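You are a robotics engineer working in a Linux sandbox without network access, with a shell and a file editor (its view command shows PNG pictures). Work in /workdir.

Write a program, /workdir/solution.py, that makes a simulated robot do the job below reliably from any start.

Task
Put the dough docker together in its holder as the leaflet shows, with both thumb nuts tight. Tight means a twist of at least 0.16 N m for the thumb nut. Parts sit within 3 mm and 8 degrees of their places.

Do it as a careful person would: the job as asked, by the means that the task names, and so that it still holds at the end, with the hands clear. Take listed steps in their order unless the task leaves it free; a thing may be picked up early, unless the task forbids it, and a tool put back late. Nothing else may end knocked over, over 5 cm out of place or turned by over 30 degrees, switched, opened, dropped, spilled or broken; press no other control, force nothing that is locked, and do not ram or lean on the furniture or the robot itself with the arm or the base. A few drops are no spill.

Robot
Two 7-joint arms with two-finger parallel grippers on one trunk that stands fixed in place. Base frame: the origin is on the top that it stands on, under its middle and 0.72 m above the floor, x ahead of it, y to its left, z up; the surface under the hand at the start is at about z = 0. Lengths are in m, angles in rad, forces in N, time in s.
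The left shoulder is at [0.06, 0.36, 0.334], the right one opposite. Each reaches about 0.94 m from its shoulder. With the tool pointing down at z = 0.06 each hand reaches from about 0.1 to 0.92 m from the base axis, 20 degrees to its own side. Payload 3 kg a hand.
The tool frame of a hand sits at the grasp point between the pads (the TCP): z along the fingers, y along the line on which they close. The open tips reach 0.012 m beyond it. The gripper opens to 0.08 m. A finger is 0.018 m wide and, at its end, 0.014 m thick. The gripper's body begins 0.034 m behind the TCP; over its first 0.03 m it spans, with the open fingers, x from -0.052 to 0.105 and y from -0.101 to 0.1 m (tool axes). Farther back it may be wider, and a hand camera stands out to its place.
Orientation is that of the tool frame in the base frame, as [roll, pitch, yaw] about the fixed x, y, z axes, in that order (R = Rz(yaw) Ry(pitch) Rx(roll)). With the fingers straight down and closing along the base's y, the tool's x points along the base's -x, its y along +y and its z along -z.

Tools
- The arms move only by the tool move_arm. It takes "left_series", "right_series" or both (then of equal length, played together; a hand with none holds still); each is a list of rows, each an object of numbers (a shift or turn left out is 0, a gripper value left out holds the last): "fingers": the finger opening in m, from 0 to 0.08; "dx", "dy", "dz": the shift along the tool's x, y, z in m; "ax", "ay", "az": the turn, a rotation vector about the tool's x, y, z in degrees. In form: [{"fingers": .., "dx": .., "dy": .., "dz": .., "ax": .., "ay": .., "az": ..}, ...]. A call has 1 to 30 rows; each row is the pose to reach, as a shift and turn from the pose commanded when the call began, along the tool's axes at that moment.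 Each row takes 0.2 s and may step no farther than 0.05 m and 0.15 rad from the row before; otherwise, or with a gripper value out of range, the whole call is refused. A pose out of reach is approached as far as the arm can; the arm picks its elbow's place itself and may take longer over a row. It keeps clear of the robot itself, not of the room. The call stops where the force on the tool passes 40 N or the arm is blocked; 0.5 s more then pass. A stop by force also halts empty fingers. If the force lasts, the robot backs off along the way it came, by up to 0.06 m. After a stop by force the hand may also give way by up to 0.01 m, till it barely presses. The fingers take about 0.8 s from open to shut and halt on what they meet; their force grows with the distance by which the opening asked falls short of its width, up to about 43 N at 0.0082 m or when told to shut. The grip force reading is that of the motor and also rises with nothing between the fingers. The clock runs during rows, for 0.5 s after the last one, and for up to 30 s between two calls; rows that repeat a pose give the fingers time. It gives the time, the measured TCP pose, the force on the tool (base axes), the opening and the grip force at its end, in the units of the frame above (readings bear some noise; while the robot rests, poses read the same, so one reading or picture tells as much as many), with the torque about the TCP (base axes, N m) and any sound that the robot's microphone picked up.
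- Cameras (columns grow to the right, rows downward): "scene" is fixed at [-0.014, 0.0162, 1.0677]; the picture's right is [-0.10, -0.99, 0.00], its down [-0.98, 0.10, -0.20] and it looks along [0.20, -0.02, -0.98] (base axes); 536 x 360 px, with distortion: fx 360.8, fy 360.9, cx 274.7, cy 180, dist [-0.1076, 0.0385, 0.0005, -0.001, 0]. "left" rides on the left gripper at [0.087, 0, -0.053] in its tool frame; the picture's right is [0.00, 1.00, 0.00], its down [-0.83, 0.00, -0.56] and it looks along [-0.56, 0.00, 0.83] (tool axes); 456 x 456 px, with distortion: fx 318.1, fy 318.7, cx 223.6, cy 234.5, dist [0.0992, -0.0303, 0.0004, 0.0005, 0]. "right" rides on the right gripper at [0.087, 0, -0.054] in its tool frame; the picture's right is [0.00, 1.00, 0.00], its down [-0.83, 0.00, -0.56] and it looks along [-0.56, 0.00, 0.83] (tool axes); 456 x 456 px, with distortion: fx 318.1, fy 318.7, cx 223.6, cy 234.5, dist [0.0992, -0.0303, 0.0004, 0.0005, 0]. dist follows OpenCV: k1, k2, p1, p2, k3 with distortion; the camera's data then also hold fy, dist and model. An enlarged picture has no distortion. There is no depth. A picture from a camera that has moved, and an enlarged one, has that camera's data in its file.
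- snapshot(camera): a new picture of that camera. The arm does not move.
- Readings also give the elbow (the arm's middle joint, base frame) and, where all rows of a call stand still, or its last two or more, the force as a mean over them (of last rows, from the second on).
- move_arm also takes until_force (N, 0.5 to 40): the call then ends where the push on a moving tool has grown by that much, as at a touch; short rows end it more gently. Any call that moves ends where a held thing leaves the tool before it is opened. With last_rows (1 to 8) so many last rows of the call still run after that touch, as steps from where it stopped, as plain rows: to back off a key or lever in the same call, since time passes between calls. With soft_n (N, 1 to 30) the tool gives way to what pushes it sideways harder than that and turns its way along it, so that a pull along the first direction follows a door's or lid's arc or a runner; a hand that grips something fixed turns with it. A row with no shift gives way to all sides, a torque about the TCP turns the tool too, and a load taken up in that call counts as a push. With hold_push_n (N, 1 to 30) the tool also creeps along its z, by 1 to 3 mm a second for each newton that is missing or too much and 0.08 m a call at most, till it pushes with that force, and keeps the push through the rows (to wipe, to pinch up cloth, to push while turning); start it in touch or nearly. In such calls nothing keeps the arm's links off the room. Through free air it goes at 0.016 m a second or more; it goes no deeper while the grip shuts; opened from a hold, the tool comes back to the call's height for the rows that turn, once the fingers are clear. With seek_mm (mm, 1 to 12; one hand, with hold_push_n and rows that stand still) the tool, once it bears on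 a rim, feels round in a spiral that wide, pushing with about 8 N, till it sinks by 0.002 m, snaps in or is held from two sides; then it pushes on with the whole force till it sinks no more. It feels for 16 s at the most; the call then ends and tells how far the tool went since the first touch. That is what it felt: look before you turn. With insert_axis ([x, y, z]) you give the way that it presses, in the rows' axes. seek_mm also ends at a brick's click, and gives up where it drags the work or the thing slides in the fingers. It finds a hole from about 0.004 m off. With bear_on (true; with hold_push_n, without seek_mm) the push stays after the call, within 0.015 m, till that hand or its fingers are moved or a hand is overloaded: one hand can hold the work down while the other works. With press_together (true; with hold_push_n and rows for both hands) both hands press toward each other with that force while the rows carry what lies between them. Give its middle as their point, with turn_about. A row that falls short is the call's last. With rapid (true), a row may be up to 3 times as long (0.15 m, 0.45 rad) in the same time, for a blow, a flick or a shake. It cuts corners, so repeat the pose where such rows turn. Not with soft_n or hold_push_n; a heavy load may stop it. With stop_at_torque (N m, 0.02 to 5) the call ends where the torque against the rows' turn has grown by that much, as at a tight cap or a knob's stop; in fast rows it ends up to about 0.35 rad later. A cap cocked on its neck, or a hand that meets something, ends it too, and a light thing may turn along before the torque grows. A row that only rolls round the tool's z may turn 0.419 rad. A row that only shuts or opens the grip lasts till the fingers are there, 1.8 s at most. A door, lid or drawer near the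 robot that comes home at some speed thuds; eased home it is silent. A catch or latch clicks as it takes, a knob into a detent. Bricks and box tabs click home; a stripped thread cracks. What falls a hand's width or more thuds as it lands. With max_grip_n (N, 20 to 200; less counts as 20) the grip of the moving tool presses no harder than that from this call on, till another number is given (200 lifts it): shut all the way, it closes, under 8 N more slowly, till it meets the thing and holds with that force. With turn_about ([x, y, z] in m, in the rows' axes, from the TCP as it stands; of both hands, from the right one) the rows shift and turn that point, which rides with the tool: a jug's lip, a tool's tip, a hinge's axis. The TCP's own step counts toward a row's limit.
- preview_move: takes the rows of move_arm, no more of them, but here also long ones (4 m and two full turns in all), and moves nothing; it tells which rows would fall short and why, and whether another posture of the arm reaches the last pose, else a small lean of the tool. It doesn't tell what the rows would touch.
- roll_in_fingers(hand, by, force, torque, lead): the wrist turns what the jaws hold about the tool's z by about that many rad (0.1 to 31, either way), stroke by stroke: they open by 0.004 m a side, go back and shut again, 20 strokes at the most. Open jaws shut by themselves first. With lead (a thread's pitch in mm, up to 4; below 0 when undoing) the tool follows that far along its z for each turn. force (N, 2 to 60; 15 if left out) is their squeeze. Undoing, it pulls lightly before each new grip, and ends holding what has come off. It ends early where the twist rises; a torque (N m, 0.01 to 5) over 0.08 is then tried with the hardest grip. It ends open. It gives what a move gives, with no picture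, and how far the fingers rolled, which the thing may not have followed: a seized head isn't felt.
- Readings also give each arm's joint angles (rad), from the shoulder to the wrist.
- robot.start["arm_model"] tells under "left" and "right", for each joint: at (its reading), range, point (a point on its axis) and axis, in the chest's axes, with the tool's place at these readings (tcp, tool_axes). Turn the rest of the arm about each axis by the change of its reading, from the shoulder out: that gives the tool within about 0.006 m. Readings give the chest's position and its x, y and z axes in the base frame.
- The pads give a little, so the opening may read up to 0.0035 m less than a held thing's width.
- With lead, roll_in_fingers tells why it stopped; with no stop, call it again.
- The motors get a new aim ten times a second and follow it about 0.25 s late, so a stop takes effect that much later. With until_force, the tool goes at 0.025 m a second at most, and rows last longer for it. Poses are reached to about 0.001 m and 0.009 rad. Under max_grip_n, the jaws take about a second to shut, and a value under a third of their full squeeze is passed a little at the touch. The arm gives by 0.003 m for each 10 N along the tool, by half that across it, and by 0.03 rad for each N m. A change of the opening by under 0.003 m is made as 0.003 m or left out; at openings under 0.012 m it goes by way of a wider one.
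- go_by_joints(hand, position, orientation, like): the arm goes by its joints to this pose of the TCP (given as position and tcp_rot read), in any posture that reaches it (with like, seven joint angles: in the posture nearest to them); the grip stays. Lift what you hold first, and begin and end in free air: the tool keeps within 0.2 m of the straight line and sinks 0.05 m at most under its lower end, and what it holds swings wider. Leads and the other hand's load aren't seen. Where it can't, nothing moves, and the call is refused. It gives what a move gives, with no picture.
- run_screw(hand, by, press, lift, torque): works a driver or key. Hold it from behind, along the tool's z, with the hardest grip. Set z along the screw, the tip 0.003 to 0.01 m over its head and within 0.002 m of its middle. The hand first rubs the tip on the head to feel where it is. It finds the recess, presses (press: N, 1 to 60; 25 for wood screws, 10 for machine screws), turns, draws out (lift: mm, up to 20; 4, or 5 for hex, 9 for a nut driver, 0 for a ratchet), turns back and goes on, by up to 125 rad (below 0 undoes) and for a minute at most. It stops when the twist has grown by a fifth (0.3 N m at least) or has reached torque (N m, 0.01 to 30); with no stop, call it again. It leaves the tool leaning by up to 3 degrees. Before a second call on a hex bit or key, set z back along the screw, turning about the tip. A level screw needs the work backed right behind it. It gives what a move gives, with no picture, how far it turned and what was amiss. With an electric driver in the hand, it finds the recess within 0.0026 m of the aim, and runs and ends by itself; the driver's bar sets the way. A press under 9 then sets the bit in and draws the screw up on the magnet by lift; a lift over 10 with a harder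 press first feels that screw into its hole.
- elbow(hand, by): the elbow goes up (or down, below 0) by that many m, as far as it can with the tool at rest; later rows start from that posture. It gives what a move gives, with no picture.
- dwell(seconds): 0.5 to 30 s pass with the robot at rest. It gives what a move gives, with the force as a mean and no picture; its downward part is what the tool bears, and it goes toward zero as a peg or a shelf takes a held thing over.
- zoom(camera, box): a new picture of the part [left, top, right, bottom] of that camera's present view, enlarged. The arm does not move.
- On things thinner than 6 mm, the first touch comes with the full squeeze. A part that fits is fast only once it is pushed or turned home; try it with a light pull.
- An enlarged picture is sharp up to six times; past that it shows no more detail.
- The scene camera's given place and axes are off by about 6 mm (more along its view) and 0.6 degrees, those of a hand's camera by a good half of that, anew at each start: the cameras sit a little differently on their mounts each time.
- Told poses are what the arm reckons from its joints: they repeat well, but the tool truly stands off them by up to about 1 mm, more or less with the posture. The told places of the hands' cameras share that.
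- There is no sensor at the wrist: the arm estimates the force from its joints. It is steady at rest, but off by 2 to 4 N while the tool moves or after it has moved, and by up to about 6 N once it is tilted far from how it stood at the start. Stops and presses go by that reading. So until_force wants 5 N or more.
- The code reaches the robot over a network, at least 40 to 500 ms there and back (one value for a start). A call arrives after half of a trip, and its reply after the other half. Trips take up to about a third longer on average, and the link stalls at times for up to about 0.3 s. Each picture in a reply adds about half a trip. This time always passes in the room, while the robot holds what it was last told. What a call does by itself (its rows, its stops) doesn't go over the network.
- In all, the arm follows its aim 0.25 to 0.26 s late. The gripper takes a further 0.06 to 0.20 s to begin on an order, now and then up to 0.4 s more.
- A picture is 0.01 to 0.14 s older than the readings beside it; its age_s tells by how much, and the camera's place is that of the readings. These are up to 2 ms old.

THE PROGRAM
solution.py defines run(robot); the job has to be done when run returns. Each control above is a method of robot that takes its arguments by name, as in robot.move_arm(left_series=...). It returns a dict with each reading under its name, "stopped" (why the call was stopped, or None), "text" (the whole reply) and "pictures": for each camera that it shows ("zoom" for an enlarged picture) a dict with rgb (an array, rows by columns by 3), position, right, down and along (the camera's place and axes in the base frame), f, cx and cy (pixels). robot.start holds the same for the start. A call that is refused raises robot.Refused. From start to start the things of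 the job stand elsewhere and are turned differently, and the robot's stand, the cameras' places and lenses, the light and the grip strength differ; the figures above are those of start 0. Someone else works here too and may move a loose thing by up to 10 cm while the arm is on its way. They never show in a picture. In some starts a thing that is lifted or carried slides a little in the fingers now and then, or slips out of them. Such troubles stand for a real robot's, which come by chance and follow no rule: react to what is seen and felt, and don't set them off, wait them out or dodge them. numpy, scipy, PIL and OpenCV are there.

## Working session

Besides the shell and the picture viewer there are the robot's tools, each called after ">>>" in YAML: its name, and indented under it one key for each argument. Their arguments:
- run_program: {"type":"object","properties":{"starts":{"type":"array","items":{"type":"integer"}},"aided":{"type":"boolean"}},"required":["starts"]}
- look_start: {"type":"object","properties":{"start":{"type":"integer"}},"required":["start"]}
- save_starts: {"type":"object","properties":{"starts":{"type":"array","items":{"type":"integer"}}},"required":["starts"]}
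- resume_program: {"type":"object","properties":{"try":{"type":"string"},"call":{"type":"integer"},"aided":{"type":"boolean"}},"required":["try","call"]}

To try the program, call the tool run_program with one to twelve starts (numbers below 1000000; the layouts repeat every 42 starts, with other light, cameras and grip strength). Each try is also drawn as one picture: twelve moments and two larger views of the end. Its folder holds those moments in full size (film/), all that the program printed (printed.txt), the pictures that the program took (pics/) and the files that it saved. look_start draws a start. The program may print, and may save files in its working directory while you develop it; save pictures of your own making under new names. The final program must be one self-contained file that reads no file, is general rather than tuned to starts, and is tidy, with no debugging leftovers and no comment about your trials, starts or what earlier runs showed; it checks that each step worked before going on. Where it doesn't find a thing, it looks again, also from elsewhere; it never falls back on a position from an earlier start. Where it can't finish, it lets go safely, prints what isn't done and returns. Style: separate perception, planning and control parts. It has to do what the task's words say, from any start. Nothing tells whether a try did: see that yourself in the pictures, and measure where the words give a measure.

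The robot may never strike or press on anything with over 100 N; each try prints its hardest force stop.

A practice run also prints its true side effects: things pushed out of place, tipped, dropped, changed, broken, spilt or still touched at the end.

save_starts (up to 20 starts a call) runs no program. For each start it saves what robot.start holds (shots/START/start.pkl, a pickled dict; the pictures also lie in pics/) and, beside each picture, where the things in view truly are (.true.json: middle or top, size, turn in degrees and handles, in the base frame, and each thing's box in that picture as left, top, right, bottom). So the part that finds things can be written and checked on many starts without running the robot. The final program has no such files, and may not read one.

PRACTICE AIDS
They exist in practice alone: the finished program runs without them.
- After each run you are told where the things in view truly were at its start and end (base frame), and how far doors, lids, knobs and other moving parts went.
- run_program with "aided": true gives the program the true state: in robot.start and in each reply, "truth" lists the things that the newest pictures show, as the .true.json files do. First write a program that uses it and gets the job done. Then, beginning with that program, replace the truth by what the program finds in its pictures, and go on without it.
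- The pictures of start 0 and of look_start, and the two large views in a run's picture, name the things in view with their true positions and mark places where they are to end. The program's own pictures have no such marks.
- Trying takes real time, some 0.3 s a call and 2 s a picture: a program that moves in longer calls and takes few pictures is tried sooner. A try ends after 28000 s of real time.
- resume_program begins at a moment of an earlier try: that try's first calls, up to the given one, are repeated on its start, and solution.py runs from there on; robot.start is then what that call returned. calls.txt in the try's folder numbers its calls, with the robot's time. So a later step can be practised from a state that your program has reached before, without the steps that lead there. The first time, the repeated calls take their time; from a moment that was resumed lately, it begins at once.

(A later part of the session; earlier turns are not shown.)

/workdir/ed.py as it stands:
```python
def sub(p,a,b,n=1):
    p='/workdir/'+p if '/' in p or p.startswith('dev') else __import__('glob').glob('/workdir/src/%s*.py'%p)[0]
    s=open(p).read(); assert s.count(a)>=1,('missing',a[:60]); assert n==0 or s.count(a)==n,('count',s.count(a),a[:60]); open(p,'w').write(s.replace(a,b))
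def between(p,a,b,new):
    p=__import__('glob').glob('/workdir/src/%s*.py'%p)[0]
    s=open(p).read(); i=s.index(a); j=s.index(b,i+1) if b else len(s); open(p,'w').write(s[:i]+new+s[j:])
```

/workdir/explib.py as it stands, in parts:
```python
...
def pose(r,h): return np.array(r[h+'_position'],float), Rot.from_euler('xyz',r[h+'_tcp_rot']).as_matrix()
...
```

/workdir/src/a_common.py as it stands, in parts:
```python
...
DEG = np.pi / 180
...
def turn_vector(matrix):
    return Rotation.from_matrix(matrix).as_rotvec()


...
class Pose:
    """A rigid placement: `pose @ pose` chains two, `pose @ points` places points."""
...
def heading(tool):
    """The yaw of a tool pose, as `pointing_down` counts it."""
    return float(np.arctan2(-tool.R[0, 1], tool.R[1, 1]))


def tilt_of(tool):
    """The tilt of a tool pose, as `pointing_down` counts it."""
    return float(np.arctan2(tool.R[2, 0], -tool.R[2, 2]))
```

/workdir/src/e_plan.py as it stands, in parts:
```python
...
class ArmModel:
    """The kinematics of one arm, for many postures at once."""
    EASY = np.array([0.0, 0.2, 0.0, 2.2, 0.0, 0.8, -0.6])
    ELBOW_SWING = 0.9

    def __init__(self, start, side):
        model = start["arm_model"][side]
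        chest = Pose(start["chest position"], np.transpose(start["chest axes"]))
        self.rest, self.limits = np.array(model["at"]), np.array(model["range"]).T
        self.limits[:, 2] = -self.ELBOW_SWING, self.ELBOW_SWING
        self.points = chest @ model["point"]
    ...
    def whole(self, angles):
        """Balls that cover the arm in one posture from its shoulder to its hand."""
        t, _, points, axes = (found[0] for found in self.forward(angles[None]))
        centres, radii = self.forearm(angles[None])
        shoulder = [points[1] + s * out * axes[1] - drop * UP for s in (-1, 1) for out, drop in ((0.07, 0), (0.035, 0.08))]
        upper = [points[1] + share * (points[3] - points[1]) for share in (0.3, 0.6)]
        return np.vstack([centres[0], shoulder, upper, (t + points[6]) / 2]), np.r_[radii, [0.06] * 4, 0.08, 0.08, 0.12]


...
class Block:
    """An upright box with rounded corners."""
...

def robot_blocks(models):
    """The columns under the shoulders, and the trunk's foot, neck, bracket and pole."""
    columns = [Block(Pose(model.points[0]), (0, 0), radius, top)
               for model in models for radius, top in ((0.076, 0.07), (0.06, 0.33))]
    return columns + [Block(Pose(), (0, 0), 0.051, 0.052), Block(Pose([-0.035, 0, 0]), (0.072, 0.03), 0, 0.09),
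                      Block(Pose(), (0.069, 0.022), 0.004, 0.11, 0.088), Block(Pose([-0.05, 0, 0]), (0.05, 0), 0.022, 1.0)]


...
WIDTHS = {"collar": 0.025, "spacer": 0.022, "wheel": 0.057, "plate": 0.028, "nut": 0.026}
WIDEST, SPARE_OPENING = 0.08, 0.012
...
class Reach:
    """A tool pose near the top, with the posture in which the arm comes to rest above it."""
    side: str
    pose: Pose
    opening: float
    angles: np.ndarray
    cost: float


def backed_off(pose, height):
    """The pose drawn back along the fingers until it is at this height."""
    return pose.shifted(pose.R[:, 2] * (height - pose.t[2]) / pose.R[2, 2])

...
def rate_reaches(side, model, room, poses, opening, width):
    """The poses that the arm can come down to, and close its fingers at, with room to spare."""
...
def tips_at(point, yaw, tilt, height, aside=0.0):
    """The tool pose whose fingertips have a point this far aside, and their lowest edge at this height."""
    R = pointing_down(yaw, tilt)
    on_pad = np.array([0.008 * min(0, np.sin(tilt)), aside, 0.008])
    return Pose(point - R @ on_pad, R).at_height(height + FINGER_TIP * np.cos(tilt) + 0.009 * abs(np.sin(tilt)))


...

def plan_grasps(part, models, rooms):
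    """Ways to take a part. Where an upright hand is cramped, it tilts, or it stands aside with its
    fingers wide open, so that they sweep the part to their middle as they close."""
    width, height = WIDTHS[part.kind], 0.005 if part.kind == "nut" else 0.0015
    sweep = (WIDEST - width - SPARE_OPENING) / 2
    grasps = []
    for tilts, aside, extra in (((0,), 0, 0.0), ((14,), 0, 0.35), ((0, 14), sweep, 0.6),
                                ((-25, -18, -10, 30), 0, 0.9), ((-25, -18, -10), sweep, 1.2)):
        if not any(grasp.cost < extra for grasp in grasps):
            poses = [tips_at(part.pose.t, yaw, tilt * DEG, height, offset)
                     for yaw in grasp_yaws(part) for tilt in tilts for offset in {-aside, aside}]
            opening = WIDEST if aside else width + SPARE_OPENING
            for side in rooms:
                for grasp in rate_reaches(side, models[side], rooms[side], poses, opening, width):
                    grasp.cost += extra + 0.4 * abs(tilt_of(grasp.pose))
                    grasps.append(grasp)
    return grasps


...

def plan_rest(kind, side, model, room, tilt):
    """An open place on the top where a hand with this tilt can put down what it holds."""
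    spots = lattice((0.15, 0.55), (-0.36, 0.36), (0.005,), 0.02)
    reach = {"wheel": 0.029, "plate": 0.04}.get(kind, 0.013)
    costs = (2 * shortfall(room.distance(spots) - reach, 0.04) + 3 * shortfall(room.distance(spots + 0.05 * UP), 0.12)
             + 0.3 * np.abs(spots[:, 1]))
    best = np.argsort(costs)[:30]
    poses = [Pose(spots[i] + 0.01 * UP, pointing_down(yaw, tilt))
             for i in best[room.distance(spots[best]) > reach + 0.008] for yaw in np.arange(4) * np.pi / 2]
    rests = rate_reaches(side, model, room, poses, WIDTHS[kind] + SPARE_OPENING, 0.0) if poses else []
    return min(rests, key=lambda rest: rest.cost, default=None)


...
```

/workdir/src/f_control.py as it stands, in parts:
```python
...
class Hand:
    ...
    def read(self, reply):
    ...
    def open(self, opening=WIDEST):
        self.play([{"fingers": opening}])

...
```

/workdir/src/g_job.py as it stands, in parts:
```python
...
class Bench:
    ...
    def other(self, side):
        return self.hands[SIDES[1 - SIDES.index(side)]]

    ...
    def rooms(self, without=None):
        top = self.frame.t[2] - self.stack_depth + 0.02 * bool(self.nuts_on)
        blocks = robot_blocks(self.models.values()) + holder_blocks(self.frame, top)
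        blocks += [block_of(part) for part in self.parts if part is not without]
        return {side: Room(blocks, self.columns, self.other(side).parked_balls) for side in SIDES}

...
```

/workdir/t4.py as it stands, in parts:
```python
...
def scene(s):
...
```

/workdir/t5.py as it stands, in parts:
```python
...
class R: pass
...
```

```bash
cd /workdir; cat devtail.py; cat lg.py f.sh t6.py t8.py t5.py; cat hook_phase.py; ls runs | tail -8
```

```text
# ---------------- development logging (not part of the final program) ----------------
import pickle as _pk, time as _tm, os as _os, traceback as _tb
_LOG = open("dev.log", "w"); _N = [0]; _T = [0.0]; _TRUTH = [None]
def dlog(*a):
    _LOG.write("%6.1f " % _T[0] + " ".join(str(x) for x in a) + "\n"); _LOG.flush()
def _p(pose): return "%s y%.1f l%.1f" % (np.round(pose.t * 1e3, 1).tolist(), pose.yaw / DEG, pose.lean / DEG)
def _tp(pose): return "%s h%.1f t%.1f" % (np.round(pose.t * 1e3, 1).tolist(), heading(pose) / DEG, tilt_of(pose) / DEG)
class _Spy:
    def __init__(s, robot): s._r = robot; s.start = robot.start; s.Refused = robot.Refused; s.calls = 0
    def __getattr__(s, name):
        f = getattr(s._r, name)
        def call(**kw):
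            s.calls += 1
            try: r = f(**kw)
            except s.Refused as e:
                dlog("#%d" % s.calls, name, "REFUSED", str(e)[:200]); raise
            _T[0] = r.get("time_s", _T[0]); _TRUTH[0] = r.get("truth", _TRUTH[0])
            if name != "zoom":
                h = kw.get("hand") or ("left" if "left_series" in kw else "right")
                P = Pose(r[h + "_position"], Rotation.from_euler("xyz", r[h + "_tcp_rot"]).as_matrix())
                extra = [l for l in r["text"].split("\n") if l and not l.startswith(("left", "right", "chest", "time"))]
                dlog("#%d" % s.calls, name[:4], h[0], _tp(P), "w%.1f" % (1e3 * r[h + "_grip_width"]), "F", r[h + "_wrist_force"], "Mz", r[h + "_moment"][2],
                     "q", np.round(r[h + "_joint angles"], 2).tolist(), {k: v for k, v in kw.items() if k in ("until_force", "stop_at_torque")} or "", r.get("stopped") or "", " ".join(extra)[:160])
            return r
        return call
_zoom0 = Hand.zoom
def _zoom(self, box):
    reply = self.robot.zoom(camera=self.side, box=[int(e) for e in box]); pic = reply["pictures"]["zoom"]
    v = View(pic, self.mount); v.n = self.robot.calls
    _os.makedirs("v", exist_ok=True)
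    _pk.dump(dict(pic=dict(pic), mount=(self.mount.t, self.mount.R), tool=(self.pose.t, self.pose.R), truth=reply.get("truth")), open("v/%04d.pkl" % v.n, "wb"))
    return v
Hand.zoom = _zoom
_locate0 = locate
def locate(view, shape, guesses, radius, spread, tries=3):
    fit = _locate0(view, shape, guesses, radius, spread, tries)
    name = [k for k, v in SHAPES.items() if v is shape] or [type(shape).__name__]
    g = guesses[len(guesses) // 2]
    dlog("#%d" % view.n, "fit", name[0], "%.2f" % fit.score, _p(fit.pose), "d", np.round((fit.pose.t - g.t) * 1e3, 1).tolist())
    if fit.score > getattr(view, "best", -2):
        view.best = fit.score
        im = np.ascontiguousarray((np.clip(view.image ** 2 - 0.01, 0, 1) * 255).astype(np.uint8)[:, :, ::-1])
        for p in outline(view, shape, fit.pose)[1]:
            cv2.circle(im, tuple(np.round(np.clip(p, -999, 999) * 16).astype(int).tolist()), 12, (0, 255, 0), -1, cv2.LINE_AA, 4)
        cv2.imwrite("v/%04d.jpg" % view.n, im)
    return fit
def _trace(cls, name, show=lambda *a: ""):
    f = getattr(cls, name)
    def g(self, *a, **k):
        dlog(">>", name, [x for x in a if isinstance(x, (str, int, float))])
        r = f(self, *a, **k)
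        dlog("<<", name, show(self, r, *a))
        return r
    setattr(cls, name, g)
def _dump(s):
    _pk.dump(dict(frame=(s.frame.t, s.frame.R), columns=s.columns.data, parts=[(p.kind, p.pose.t, p.pose.R, p.score) for p in s.parts]), open("bench.pkl", "wb")); return ""
_trace(Bench, "survey", lambda s, r: _dump(s) + "\n" + "\n".join("   %s %.2f %s" % (p.kind, p.score, _p(p.pose)) for p in s.parts))
_trace(Bench, "calibrate_camera", lambda s, r, h: "%s %s %s frame %s" % (h.side, np.round(h.mount.t * 1e3, 2), np.round(turn_vector(h.mount.R) / DEG, 2), _p(s.frame)))
_trace(Bench, "search")
_trace(Fetcher, "best_grasp", lambda s, r, p: "%s %s -> %s" % (p.kind, _p(p.pose), r and "%s %s cost %.2f" % (r.side, _tp(r.pose), r.cost)))
_trace(Fetcher, "slide_out", lambda s, r, p: r); _trace(Fetcher, "put_down")
_trace(Assembler, "stagger"); _trace(Assembler, "place"); _trace(Assembler, "fasten"); _trace(Assembler, "lost")
_trace(Assembler, "measure_held", lambda s, r, *a: r and "%s %s" % (np.round(r.t * 1e3, 1), np.round(r.R[:, 2], 3)))
_run0 = run
def run(robot):
    try: _run0(_Spy(robot))
    except Exception:
        dlog(_tb.format_exc()); print(_tb.format_exc()[-900:])
import sys,re
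# usage: lg.py run from_call to_call [q]
d=sys.argv[1]; a=int(sys.argv[2]) if len(sys.argv)>2 else 0; b=int(sys.argv[3]) if len(sys.argv)>3 else 10**9
n=0
for l in open('runs/%s/dev.log'%d):
    m=re.search(r'#(\d+)',l)
    if m: n=int(m.group(1))
    if a<=n<=b and '>> best_grasp' not in l and '>> measure_held' not in l:
        if 'q' not in sys.argv: l=re.sub(r' q \[[^\]]*\]','',l)
        l=l.replace("{'until_force': ","uf").replace(', ',',').replace('  ',' ')
        print(l.rstrip()[:210])
sed -e 's/ q \[[^]]*, \([^],]*\)\]/ q7=\1/' -e 's/, /,/g' -e "s/{'until_force': /uf/" -e "s/{'stop_at_torque': /sat/" | grep -v '>> best\|>> meas' | awk '{ if ($3=="fit" && $2==last) next; if ($3=="fit") last=$2; print }' | cut -c1-${1:-135}
from dev import *
import re
def rebuild(run,start):
    log=open('runs/%s/dev.log'%run).read()
    b=Bench(FakeRobot(start))
    for side,t,r,f,y in re.findall(r'calibrate_camera (\w+) \[(.*?)\] \[(.*?)\] frame \[(.*?)\] y(\S+)',log):
        b.hands[side].mount=Pose(np.array(t.split(),float)*MM,turn(np.array(r.split(),float)*DEG))
        b.frame=upright(np.array(f.split(','),float)*MM,float(y)*DEG)
    if os.path.exists('runs/%s/bench.pkl'%run):
        d=pickle.load(open('runs/%s/bench.pkl'%run,'rb')); b.columns=cKDTree(d['columns']); b.parts=[Part(k,Pose(t,R),s) for k,t,R,s in d['parts']]; return b
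    ns=sorted(int(f[-8:-4]) for f in glob.glob('runs/%s/v/*.pkl'%run))[:18]
    views=[loadv(run,n) for n in ns]
    for i,v in enumerate(views): v.camera=v.told@b.hands[STATIONS[i//3][0]].mount
    raised=np.vstack([raised_points(views[i:i+3]) for i in range(0,18,3)])
    known = robot_blocks(b.models.values()) + holder_blocks(b.frame, 0.0)
    b.note(parts_in_all(views))
    b.columns = cKDTree(columns_under(raised, known + [block_of(part) for part in b.parts if part.score > 0.8]))
    pickle.dump(dict(frame=(b.frame.t, b.frame.R), columns=b.columns.data, parts=[(p.kind, p.pose.t, p.pose.R, p.score) for p in b.parts]), open('runs/%s/bench.pkl'%run, "wb"))
    return b
def topmap(b,extra=None):
    im=np.full((900,1400,3),255,np.uint8)
    P=lambda p:(int(700-p[1]*1000),int(800-p[0]*1000))
    C=b.columns.data; C=C[C[:,2]>0]
    for c in C[np.argsort(C[:,2])]:
        col=cv2.applyColorMap(np.uint8([[min(255,c[2]*900)]]),cv2.COLORMAP_JET)[0,0].tolist(); cv2.circle(im,P(c),3,col,-1)
    for p in b.parts: cv2.circle(im,P(p.pose.t),int(block_of(p).radius*1000),(0,0,0),1); cv2.putText(im,p.kind[:2],P(p.pose.t),0,.4,(0,0,0))
    for q in ((-0.044,-.039),(-0.044,.039),(.206,.039),(.206,-.039),(0,0),(.052,0)): cv2.circle(im,P(b.frame@np.array([*q,0])),3,(0,0,0),-1)
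    return im
if __name__=='__main__':
    b=rebuild('015_start17',17)
    cv2.imwrite('view/m.png',topmap(b))
    part=min(b.parts,key=lambda p:np.linalg.norm(p.pose.t[:2]-(0.478,-0.038)))
    room=b.rooms(part)['right']
    for tilt in (0,14,30,-10,-25):
        poses=[grasp_pose(part,y,tilt*DEG) for y in grasp_yaws(part)]
        print(tilt,[np.round(room.around([backed_off(p,p.t[2]+r) for p in poses],HAND_BODY)*1e3).astype(int).tolist() for r in (0,0.15)])
from t6 import *
import time
def tp(p): return "%s h%.0f t%.0f"%(np.round(p.t*1e3).astype(int).tolist(),heading(p)/DEG,tilt_of(p)/DEG)
for run,s in (('015_start0',0),('015_start17',17)):
    os.remove('runs/%s/bench.pkl'%run); b=rebuild(run,s); b.strain={'left':0,'right':0}; F=Fetcher(b)
    for part in b.parts:
        if part.score<0.75: continue
        t=time.time(); g=F.best_grasp(part)
        if g is None or g.cost>0.6: print(part.kind,np.round(part.pose.t[:2],3),g and (g.side,tp(g.pose),g.opening,round(g.cost,2)),'%.1fs'%(time.time()-t))
        if g is None or g.cost>2.0:
            t=time.time(); sl=plan_slides(part,b.models,b.rooms(part)); print('   slide',[(r.side,tp(r.pose),r.opening,round(r.cost,2),np.round(sh,2)) for r,sh in sl[:1]],'%.1fs'%(time.time()-t))
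    for depth in (0.1345,0.1155,0.0965,0.0395):
        b.stack_depth=depth; seat=Assembler(b).seat('wheel',0,0); t=time.time()
        for side in SIDES:
            n=plan_nudge(seat.turned(0.2*UP),seat,side,b.models[side],b.rooms()[side]); print(depth,side,n and (tp(n[0].pose),round(n[0].cost,2)),'%.1fs'%(time.time()-t))
from t4 import *
FR[12]=np.array([0.28,-0.13]); FR[33]=FR[34]=np.array([0.28,-0.03])
import collections; C=collections.Counter(); t0=time.time()
class R: pass
for s in range(42):
    st,T,models,parts,frame=scene(s); A=frame.t; pts=[]
    rb=R(); rb.start=st; hands={h:Hand(rb,h) for h in SIDES}
    for dx,h in ((0.0,0.09),(0.075,0.09),(0.145,0.126)):
        pts.append(lattice((A[0]+dx-0.024,A[0]+dx+0.024),(A[1]+0.326,A[1]+0.374),np.arange(0,h,0.006),0.006))
    leaf=[t for t in T if 'docker leaflet' in t['name']]
    if leaf:
        L=upright(leaf[0]['centre'][:2]+[0],(leaf[0]['yaw']+90)*DEG)
        for z in np.arange(0,0.24,0.006): pts.append(L@lattice((-0.089+z*0.62,-0.08+z*0.62),(-0.21,0.21),(z,),0.006))
    tree=cKDTree(np.vstack(pts))
    m=[round(models[h].solve([Pose([*A[:2],0.135],pointing_down(y*DEG,t*DEG)) for y in(-15,15) for t in (0,14)])[1].min(),2) for h in SIDES]
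    C[('reach',tuple(np.round(A[:2],2).tolist()),str(m))]+=1
    for p in parts:
        top=dict(nut=0.17,plate=0.144,collar=0.135,spacer=0.08,wheel=0.06)[p.kind]
        blocks=robot_blocks(models.values())+holder_blocks(frame,top)+[block_of(o) for o in parts if o is not p]
        rooms={h:Room(blocks,tree,hands[o].parked_balls) for h,o in (SIDES,SIDES[::-1])}
        G=sorted(plan_grasps(p,models,rooms),key=lambda g:g.cost)
        C[round(tilt_of(G[0].pose)/DEG) if G else None]+=1
        if not G or G[0].cost>2.6:
            t=time.time(); S=plan_slides(p,models,rooms)
            print(s,p.kind,np.round(p.pose.t[:2]-A[:2],3),G and round(G[0].cost,1),S and (S[0][0].side,round(heading(S[0][0].pose)/DEG),round(tilt_of(S[0][0].pose)/DEG),round(S[0][0].cost,1),np.round(S[0][1][:2],3).tolist()),'%.1fs'%(time.time()-t))
print(C)

_thread0 = Assembler.thread
def _thread(self, hand, held, kind, stud, phase):
    if kind == "wheel":
        _N[0] += 1; phase += [12, -10, 6, -14, 9, -6][(_N[0] - 1) % 6] * DEG
    return _thread0(self, hand, held, kind, stud, phase)
Assembler.thread = _thread
012_start27
013_start0
014_start0
015_start0
015_start17
016_start0
016_start17
017_start0
```

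View /workdir/start0/pics/000_scene.png

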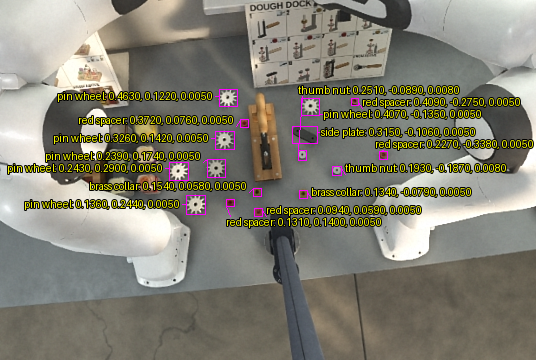

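```bash
cd /workdir; grep -l "left the tool" runs/*/dev.log; grep -h -A2 "left the tool" runs/016_start0/dev.log | sed -e 's/ q \[[^]]*\]//' | cut -c1-220; grep -l roll_in_fingers runs/*/calls.txt; grep -n "fasten" runs/016_start17/dev.log; awk '/>> fasten/{c++} c==2' runs/016_start17/dev.log | bash f.sh 120 | tail -42
```

```text
runs/016_start0/dev.log
 107.1 #74 move r [153.1, 57.3, 208.5] h-15.0 t0.0 w8.1 F [0.1, 0.7, 0.0] Mz 0.07  stopped in row 5 (right hand): the held thing left the tool; the commanded pose is now the measured one heard: thud stopped in row 5 (rig
 108.8 #75 go_b r [271.2, 20.2, 279.8] h-0.4 t0.3 w0.3 F [0.2, 0.7, -0.9] Mz 0.19   
 108.8 >> lost ['collar']
--
 157.8 #102 move r [288.8, 203.9, 242.2] h30.7 t13.6 w43.5 F [-0.6, 0.1, 1.7] Mz -0.08  stopped in row 7 (right hand): the held thing left the tool; the commanded pose is now the measured one heard: thud stopped in row 7
 159.6 #103 go_b r [288.7, 35.0, 280.5] h14.7 t14.3 w6.7 F [-0.1, 0.6, 0.6] Mz 0.19   
 159.6 >> lost ['wheel']
runs/009_start0/calls.txt
596: 681.0 >> fasten [1]
718: 850.8 << fasten 
719: 850.8 >> fasten [0]
 968.0 #552 fit nut 0.89 [278.6,70.3,172.3] y-1.0 l0.2 d [-0.2,0.1,0.0]
 969.6 #553 move l [278.5,70.1,173.4] h34.8 t0.4 w35.6 F [1.1,-0.1,-0.5] Mz -0.07 q7=1.45   
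 971.3 #554 move l [278.5,70.0,173.3] h34.7 t0.4 w24.8 F [1.8,-0.4,-0.5] Mz -0.06 q7=1.45   
 974.5 #555 move l [278.9,70.1,172.5] h122.6 t0.1 w24.8 F [2.5,0.1,2.6] Mz 0.02 q7=-3.01   
 975.8 #556 move l [279.0,70.1,171.2] h123.0 t0.4 w35.6 F [0.8,-0.1,-0.1] Mz 0.0 q7=-3.02   
 979.1 #557 move l [278.7,70.2,171.6] h35.1 t-0.2 w35.6 F [1.3,0.8,-0.6] Mz -0.23 q7=1.46   
 979.1 #558 fit nut 0.87 [278.6,69.9,171.4] y-2.0 l0.3 d [-0.0,-0.4,-0.2]
 980.8 #559 move l [279.0,70.4,171.6] h34.8 t0.5 w35.6 F [1.3,0.9,-1.2] Mz -0.2 q7=1.44   
 982.2 #560 move l [279.0,70.2,171.6] h34.8 t0.5 w24.8 F [1.2,0.7,-0.9] Mz -0.2 q7=1.44   
 985.4 #561 move l [279.2,70.1,170.9] h123.1 t0.1 w24.8 F [0.0,-0.8,0.6] Mz 0.03 q7=-3.04   
 986.9 #562 move l [279.2,70.2,170.8] h123.3 t0.1 w35.6 F [-0.2,-0.5,0.1] Mz 0.03 q7=-3.03   
 990.3 #563 move l [279.2,70.0,169.9] h36.5 t0.4 w35.6 F [0.4,-1.1,-0.6] Mz 0.04 q7=1.48   
 990.3 #564 fit nut 0.87 [279.0,70.2,170.8] y-2.3 l0.0 d [-0.1,0.0,0.6]
 991.9 #565 move l [279.2,70.0,172.9] h36.2 t0.0 w35.6 F [0.6,-0.6,-1.1] Mz -0.04 q7=1.48   
 993.4 #566 move l [279.0,70.0,172.7] h36.1 t0.0 w24.8 F [0.4,-1.1,-0.9] Mz -0.02 q7=1.48   
 996.6 #567 move l [279.0,70.2,171.8] h122.1 t0.1 w24.8 F [0.5,1.1,4.4] Mz 0.04 q7=-3.03   
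 997.9 #568 move l [279.0,70.3,170.4] h122.3 t0.1 w35.6 F [0.4,0.8,0.7] Mz -0.05 q7=-3.03   
 999.7 #569 move l [278.8,70.3,171.1] h-138.0 t0.0 w35.6 F [0.5,1.1,0.3] Mz -0.08 q7=-1.41   
 999.7 #570 fit nut 0.84 [279.3,70.6,169.8] y-0.4 l0.2 d [0.7,-0.0,0.7]
1001.4 #571 move l [280.0,71.1,171.1] h-138.5 t0.0 w35.6 F [0.0,0.6,0.6] Mz -0.14 q7=-1.42   
1002.6 #572 move l [279.9,71.0,171.1] h-138.5 t0.3 w25.4 F [0.4,0.2,0.2] Mz -0.06 q7=-1.41   
1010.1 #573 move l [280.2,70.8,171.1] h164.5 t0.2 w25.1 F [0.5,-0.5,0.7] Mz -0.03 q7=-2.35 sat0.24}  
1011.3 #574 move l [280.2,70.8,171.0] h164.5 t0.2 w36.3 F [0.3,0.0,0.3] Mz -0.03 q7=-2.35   
1012.8 #575 move l [280.2,70.6,171.0] h-135.1 t0.1 w36.3 F [0.3,-1.2,-0.3] Mz -0.15 q7=-1.36   
1012.8 #576 fit nut 0.82 [279.3,70.9,169.7] y2.4 l0.2 d [0.7,0.2,0.6]
1014.4 #577 move l [278.3,70.5,170.2] h-135.6 t-0.2 w36.3 F [0.7,-0.5,0.0] Mz -0.09 q7=-1.37   
1015.9 #578 move l [278.5,70.4,170.3] h-135.6 t-0.2 w25.1 F [2.4,-1.3,0.2] Mz -0.09 q7=-1.37   
1023.3 #579 move l [278.6,70.4,170.1] h167.5 t0.0 w25.1 F [0.2,0.4,0.7] Mz -0.04 q7=-2.29 sat0.3}  
1024.5 #580 move l [278.7,70.4,170.0] h167.5 t0.0 w36.3 F [0.3,0.2,0.7] Mz -0.03 q7=-2.29   
1026.0 #581 move l [278.8,70.8,169.9] h-135.3 t0.0 w36.3 F [-0.6,0.2,0.4] Mz -0.09 q7=-1.36   
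1026.0 #582 fit nut 0.82 [279.6,71.1,169.7] y0.1 l0.2 d [1.0,0.4,0.6]
1027.6 #583 move l [278.7,70.5,171.2] h-135.8 t-0.0 w36.3 F [-0.1,0.5,-0.4] Mz -0.01 q7=-1.36   
1029.0 #584 move l [278.9,70.5,171.1] h-135.8 t-0.4 w25.1 F [1.3,0.1,-0.3] Mz 0.02 q7=-1.37   
1035.7 #585 move l [278.6,70.4,170.9] h166.8 t0.1 w25.1 F [2.2,0.1,0.6] Mz -0.12 q7=-2.31 sat0.36}  
1037.0 #586 move l [278.9,70.4,170.9] h166.7 t0.0 w36.0 F [0.1,0.0,0.7] Mz -0.12 q7=-2.32   
1038.4 #587 move l [278.7,70.0,170.9] h-134.3 t0.0 w36.0 F [0.9,-0.5,0.1] Mz 0.02 q7=-1.34   
1038.4 #588 fit nut 0.84 [279.4,71.2,169.7] y-2.4 l0.2 d [0.8,0.5,0.6]
1040.0 #589 move l [279.9,71.9,171.0] h-134.8 t-0.0 w36.0 F [1.1,-0.6,0.3] Mz -0.1 q7=-1.35   
1041.5 #590 move l [280.0,71.8,170.9] h-134.8 t0.0 w24.8 F [2.0,-1.1,0.3] Mz -0.07 q7=-1.35   
1048.1 #591 move l [279.2,71.8,170.8] h168.0 t0.2 w24.8 F [2.0,-0.5,0.7] Mz -0.01 q7=-2.3 sat0.42}  
1049.3 #592 move l [279.1,71.8,170.7] h168.0 t0.2 w35.6 F [0.2,-0.4,0.4] Mz 0.01 q7=-2.3   
1050.8 #593 move l [278.6,73.0,279.5] h168.0 t0.3 w35.6 F [0.5,-1.4,-1.0] Mz 0.0 q7=-2.25   
```

```bash
cd /workdir; grep -n roll_in_fingers runs/009_start0/calls.txt | cut -c1-200; grep -n -i "roll" runs/009_start0/printed.txt | cut -c1-400 | head -12; awk '/>> fasten/{c++} c==1' runs/016_start17/dev.log | bash f.sh 120 | tail -16
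```

```text
65:65 117.2 s roll_in_fingers
68:68 183.0 s roll_in_fingers
71:71 253.9 s roll_in_fingers
74:74 327.8 s roll_in_fingers
77:77 359.8 s roll_in_fingers
80:80 362.6 s roll_in_fingers
1:0 real 33.724698305130005 time_s: 117.2 | right_position: [0.2306, 0.0205, 0.1739] | right_tcp_rot: [3.141, 0.0, -1.293] | right_wrist_force: [0.7, -0.1, -0.6] | right_mean force: [0.69, -0.18, -0.56] | right_moment: [-0.04, -0.01, 0.08] | right_grip_width: 0.0389 | right_grip_force: 0.1 | right_joint angles: [1.086, -0.103, 0.066, 2.663, 0.012, 0.581, -0.709] | fingers rolled: 6.004 | strokes: 
2:['stopped', 'text', 'time_s', 'fingers rolled', 'strokes', 'truth', 'pictures']
5:1 real 94.85026574134827 time_s: 183.0 | right_position: [0.2304, 0.0205, 0.1698] | right_tcp_rot: [-3.131, 0.005, 2.534] | right_wrist_force: [0.8, -1.0, 0.3] | right_mean force: [0.8, -1.02, 0.3] | right_moment: [0.04, -0.04, 0.23] | right_grip_width: 0.0389 | right_grip_force: 0.1 | right_joint angles: [0.576, -0.106, 0.588, 2.658, 0.101, 0.586, 1.686] | fingers rolled: 18.151 | strokes: 7
6:['stopped', 'text', 'time_s', 'fingers rolled', 'strokes', 'truth', 'pictures']
9:2 real 100.91554403305054 time_s: 253.9 | right_position: [0.2312, 0.02, 0.1662] | right_tcp_rot: [-3.141, -0.009, -3.103] | right_wrist_force: [-0.4, -0.3, 1.0] | right_mean force: [-0.47, -0.31, 0.98] | right_moment: [0.07, -0.07, 0.19] | right_grip_width: 0.0389 | right_grip_force: 0.0 | right_joint angles: [0.562, -0.098, 0.6, 2.663, 0.12, 0.565, 1.019] | fingers rolled: 15.027 | strokes: 7 
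10:['stopped', 'text', 'time_s', 'fingers rolled', 'strokes', 'truth', 'pictures']
13:3 real 102.72706437110901 time_s: 327.8 | right_position: [0.2307, 0.0219, 0.1661] | right_tcp_rot: [-3.138, -0.007, 2.493] | right_wrist_force: [0.1, 0.9, -0.5] | right_mean force: [0.1, 0.81, -0.63] | right_moment: [-0.32, 0.05, 0.01] | right_grip_width: 0.0392 | right_grip_force: 0.0 | right_joint angles: [0.489, -0.099, 0.677, 2.66, 0.131, 0.564, 1.702] | fingers rolled: 16.406 | strokes: 6
14:['stopped', 'text', 'time_s', 'fingers rolled', 'strokes', 'truth', 'pictures']
17:4 real 55.91243767738342 time_s: 359.8 | right_position: [0.2138, 0.0085, 0.162] | right_tcp_rot: [3.141, -0.035, -2.433] | right_wrist_force: [-0.6, -1.9, 1.1] | right_mean force: [-8.48, -4.54, 2.99] | right_moment: [-0.11, -0.1, 0.11] | right_grip_width: 0.0 | right_grip_force: 28.6 | right_joint angles: [0.607, -0.129, 0.586, 2.702, 0.157, 0.583, 0.347] | fingers rolled: 3.142 | strokes: 2 
18:['stopped', 'text', 'time_s', 'fingers rolled', 'strokes', 'truth', 'pictures']
21:5 real 4.567885637283325 time_s: 362.6 | right_position: [0.2136, 0.0084, 0.1619] | right_tcp_rot: [-3.142, -0.033, -2.433] | right_wrist_force: [0.0, -1.2, 0.6] | right_mean force: [-0.13, -1.38, 0.64] | right_moment: [-0.11, -0.09, 0.12] | right_grip_width: 0.0 | right_grip_force: 28.5 | right_joint angles: [0.607, -0.129, 0.586, 2.702, 0.157, 0.583, 0.347] | fingers rolled: 0.0 | strokes: 0 
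22:['stopped', 'text', 'time_s', 'fingers rolled', 'strokes', 'truth', 'pictures']
 824.8 #481 move l [331.4,70.7,170.8] h-174.1 t0.0 w24.8 F [0.8,0.2,0.4] Mz -0.03 q7=-2.17 sat0.3} stopped in row 26 (le
 826.0 #482 move l [331.4,70.8,170.8] h-174.1 t-0.0 w35.6 F [0.7,0.4,0.1] Mz -0.01 q7=-2.17   
 827.5 #483 move l [331.5,70.8,170.7] h-123.3 t0.0 w35.6 F [-0.4,-1.1,0.6] Mz -0.03 q7=-1.31   
 827.5 #484 fit nut 0.90 [331.1,70.4,169.3] y-1.7 l0.1 d [0.3,0.3,0.1]
 829.1 #485 move l [331.5,70.8,170.7] h-123.7 t-0.0 w35.6 F [-0.7,-0.9,0.4] Mz -0.05 q7=-1.31   
 830.5 #486 move l [331.5,70.8,170.7] h-123.7 t-0.0 w25.4 F [-0.8,-1.0,0.7] Mz -0.03 q7=-1.31   
 834.2 #487 move l [331.3,70.5,170.6] h-144.8 t0.1 w24.8 F [0.5,-0.6,-0.2] Mz -0.07 q7=-1.68 sat0.36} stopped in row 12 
 835.4 #488 move l [331.3,70.6,170.6] h-144.8 t0.1 w35.6 F [0.6,-0.9,-0.6] Mz -0.06 q7=-1.68   
 836.5 #489 move l [331.4,70.6,170.6] h-122.4 t0.0 w35.6 F [-0.4,-0.1,-0.6] Mz 0.0 q7=-1.29   
 836.5 #490 fit nut 0.90 [331.2,70.8,169.2] y-1.5 l0.1 d [0.4,0.7,-0.0]
 838.1 #491 move l [331.4,70.6,170.6] h-122.9 t0.0 w35.6 F [-0.4,-0.1,-0.8] Mz -0.03 q7=-1.3   
 839.4 #492 move l [331.4,70.6,170.5] h-122.9 t0.0 w25.4 F [-0.5,-0.1,-0.6] Mz -0.04 q7=-1.3   
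 848.0 #493 move l [331.4,71.1,170.4] h-179.9 t0.2 w25.1 F [-0.1,0.7,-0.2] Mz 0.21 q7=-2.28 sat0.42}  
 849.2 #494 move l [331.4,71.1,170.4] h179.5 t0.2 w36.0 F [0.0,0.1,-0.6] Mz -0.06 q7=-2.29   
 850.8 #495 move l [331.4,71.3,279.5] h179.5 t0.2 w36.0 F [0.1,-0.9,-0.4] Mz -0.09 q7=-2.26   
 850.8 << fasten 
```

```bash
cd /workdir; cat t4.py | head -30; python3 - <<'E'
from ed import *
sub('e','''def robot_blocks(models):
    """The columns under the shoulders, and the trunk's foot, neck, bracket and pole."""
    columns = [Block(Pose(model.points[0]), (0, 0), radius, top)''','''def robot_blocks(models):
    """The columns under the shoulders, and the trunk's foot, neck, bracket and pole."""
    columns = [Block(Pose(model.points[0]), (0, 0), radius + ArmModel.BERTH, top)''')
sub('e','''    """The kinematics of one arm, for many postures at once."""
''','''    """The kinematics of one arm, for many postures at once. The robot gives its own links a berth."""
    BERTH = 0.022
''')
sub('e','''        return np.vstack([centres[0], shoulder, upper, (t + points[6]) / 2]), np.r_[radii, [0.06] * 4, 0.08, 0.08, 0.12]''',
'''        radii = np.r_[radii, [0.06] * 4, 0.08, 0.08, 0.12] + self.BERTH
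        return np.vstack([centres[0], shoulder, upper, (t + points[6]) / 2]), radii''')
between('e','def plan_grasps','def plan_rest','''def plan_grasps(part, models, rooms, failed=()):
    """Ways to take a part, leaving out those like any that failed.

    Where an upright hand is cramped, it tilts, takes the plate near an end, or stands aside with
    its fingers wide open, so that they sweep the part to their middle as they close.
    """
    width, height = WIDTHS[part.kind], 0.005 if part.kind == "nut" else 0.0015
    sweep = (WIDEST - width - SPARE_OPENING) / 2
    ends = part.pose @ np.outer((-0.024, 0, 0.024) if part.kind == "plate" else (0,), (1, 0, 0))
    steep, middle = (-25, -18, -10, 30), [part.pose.t]
    grasps = []
    for points, tilts, aside, extra in ((middle, (0,), 0, 0.0), (middle, (14,), 0, 0.35), (middle, (0, 14), sweep, 0.6),
                                        (ends, (0, *steep), 0, 0.9), (ends, (0, *steep), sweep, 1.2)):
        if not any(grasp.cost < extra for grasp in grasps):
            poses = [tips_at(point, yaw, tilt * DEG, height, offset)
                     for point in points for yaw in grasp_yaws(part) for tilt in tilts for offset in {-aside, aside}]
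            opening = WIDEST if aside else width + SPARE_OPENING
            for side in rooms:
                for grasp in rate_reaches(side, models[side], rooms[side], poses, opening, width):
                    grasp.cost += extra + 0.4 * abs(tilt_of(grasp.pose))
                    if not any(grasp.is_like(other) for other in failed):
                        grasps.append(grasp)
    return grasps


''')
sub('e','''    angles: np.ndarray
    cost: float
''','''    angles: np.ndarray
    cost: float

    def is_like(self, other):
        return (self.side == other.side and np.linalg.norm(self.pose.t - other.pose.t) < 0.015
                and np.linalg.norm(turn_vector(self.pose.R @ other.pose.R.T)) < 17 * DEG)
''')
s=open('t5.py').read()
i=s.index("        if not G or G[0].cost>2.6"); j=s.index("print(C)")
s=s[:i]+"""        if not G or G[0].cost>2.6:
            print(s,p.kind,np.round(p.pose.t[:2],3),np.round(p.pose.t[:2]-A[:2],3),round(p.pose.yaw/DEG),G and (G[0].side,round(heading(G[0].pose)/DEG),round(tilt_of(G[0].pose)/DEG),round(G[0].opening,3),round(G[0].cost,1)),flush=True)
"""+"print([(k,v) for k,v in C.items() if not isinstance(k,tuple)], time.time()-t0)\n"
open('t5.py','w').write(s)
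E
timeout 570 python3 t5.py
```

```text
from col import *
import time,dev
PARK={'left':Pose([0.06,0.72,0.5],pointing_down(90*DEG)),'right':Pose([0.06,-0.72,0.5],pointing_down(-90*DEG))}
def undist2(p):
    K=np.array([[p['f'],0,p['cx']],[0,p['fy'],p['cy']],[0,0,1]])
    q=dict(p); q['rgb']=cv2.undistort(p['rgb'],K,np.array(p['dist'])); return q
FR=pickle.load(open('frames.pkl','rb')) if os.path.exists('frames.pkl') else {}
def scene(s):
    st=pickle.load(open(f'shots/{s}/start.pkl','rb')); T=truth(s)
    models={h:ArmModel(st,h) for h in SIDES}
    parts=[Part(NAME[t['name']],upright(np.array(t['centre'][:2]+[SHAPES[NAME[t['name']]].height*MM]),(t['yaw']-90*(t['name']=='side plate'))*DEG),1) for t in T if t['name'] in NAME]
    if s not in FR:
        f=[t for t in T if t['name']=='docker frame']
        if f: FR[s]=np.array(f[0]['centre'][:2])-[0.0936,0]
        else:
            old=dev.past_fingers; dev.past_fingers=lambda v: np.ones(v.image.shape[:2],bool)
            f=find_holder([View(undist2(st['pictures']['scene']),Pose())]); dev.past_fingers=old
            print(s,np.round(f.pose.t,3),round(f.pose.yaw/DEG),round(f.score,2),np.round(st['pictures']['scene']['position'],2))
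            FR[s]=np.round((f.pose.t[:2]-[0.23,0.02])/0.05)*0.05+[0.23,0.02]
        pickle.dump(FR,open('frames.pkl','wb'))
    return st,T,models,parts,upright([*FR[s],0.164])
if __name__=='__main__':
  for s in range(42): scene(s)
1 collar [0.221 0.101] [-0.059  0.031] -18 ('right', -15, -18, 0.037, np.float64(4.8))
6 wheel [0.179 0.306] [-0.101  0.236] 95 ('right', 140, -25, 0.069, np.float64(3.1))
12 spacer [ 0.291 -0.109] [0.011 0.021] 7 []
12 wheel [0.335 0.276] [0.055 0.406] -95 ('left', 100, 30, 0.069, np.float64(2.8))
12 wheel [0.445 0.211] [0.165 0.341] 141 []
12 wheel [0.205 0.224] [-0.075  0.354] -109 []
12 spacer [0.293 0.191] [0.013 0.321] 4 []
12 plate [ 0.43  -0.106] [0.15  0.024] 169 []
12 nut [ 0.292 -0.152] [ 0.012 -0.022] 0 []
16 wheel [ 0.084 -0.06 ] [-0.146  0.02 ] -95 ('right', -170, -18, 0.069, np.float64(2.7))
16 spacer [ 0.191 -0.331] [-0.039 -0.251] -10 []
20 spacer [ 0.014 -0.189] [-0.216 -0.109] -93 ('right', 165, 14, 0.08, np.float64(3.0))
20 plate [ 0.339 -0.173] [ 0.109 -0.093] 0 []
21 wheel [0.011 0.195] [-0.219  0.175] -55 []
21 plate [ 0.064 -0.211] [-0.166 -0.231] 89 []
30 plate [ 0.436 -0.104] [ 0.156 -0.074] 37 ('left', 37, -18, 0.08, np.float64(3.1))
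33 plate [ 0.275 -0.121] [-0.005 -0.091] -168 ('left', 12, -10, 0.04, np.float64(3.0))
34 spacer [ 0.152 -0.287] [-0.128 -0.257] -3 ('left', -135, -25, 0.034, np.float64(2.8))
[(0, 455), (14, 110), (-25, 28), (30, 21), (-18, 22), (-10, 7), (None, 10)] 294.9929573535919
```

```bash
cd /workdir; ls shots/12 shots/12/pics; python3 - <<'E'
import cv2,glob,numpy as np
ims=[cv2.imread(glob.glob(f'shots/{s}/pics/*scene.png')[0]) for s in (12,16,20,21)]
cv2.imwrite('view/m.png',cv2.resize(np.vstack([np.hstack(ims[:2]),np.hstack(ims[2:])]),None,fx=1.3,fy=1.3,interpolation=cv2.INTER_CUBIC))
E
```

```text
shots/12:
pics
start.pkl

shots/12/pics:
000_left.json
000_left.png
000_left.true.json
000_right.json
000_right.png
000_right.true.json
000_scene.json
000_scene.png
000_scene.true.json
```

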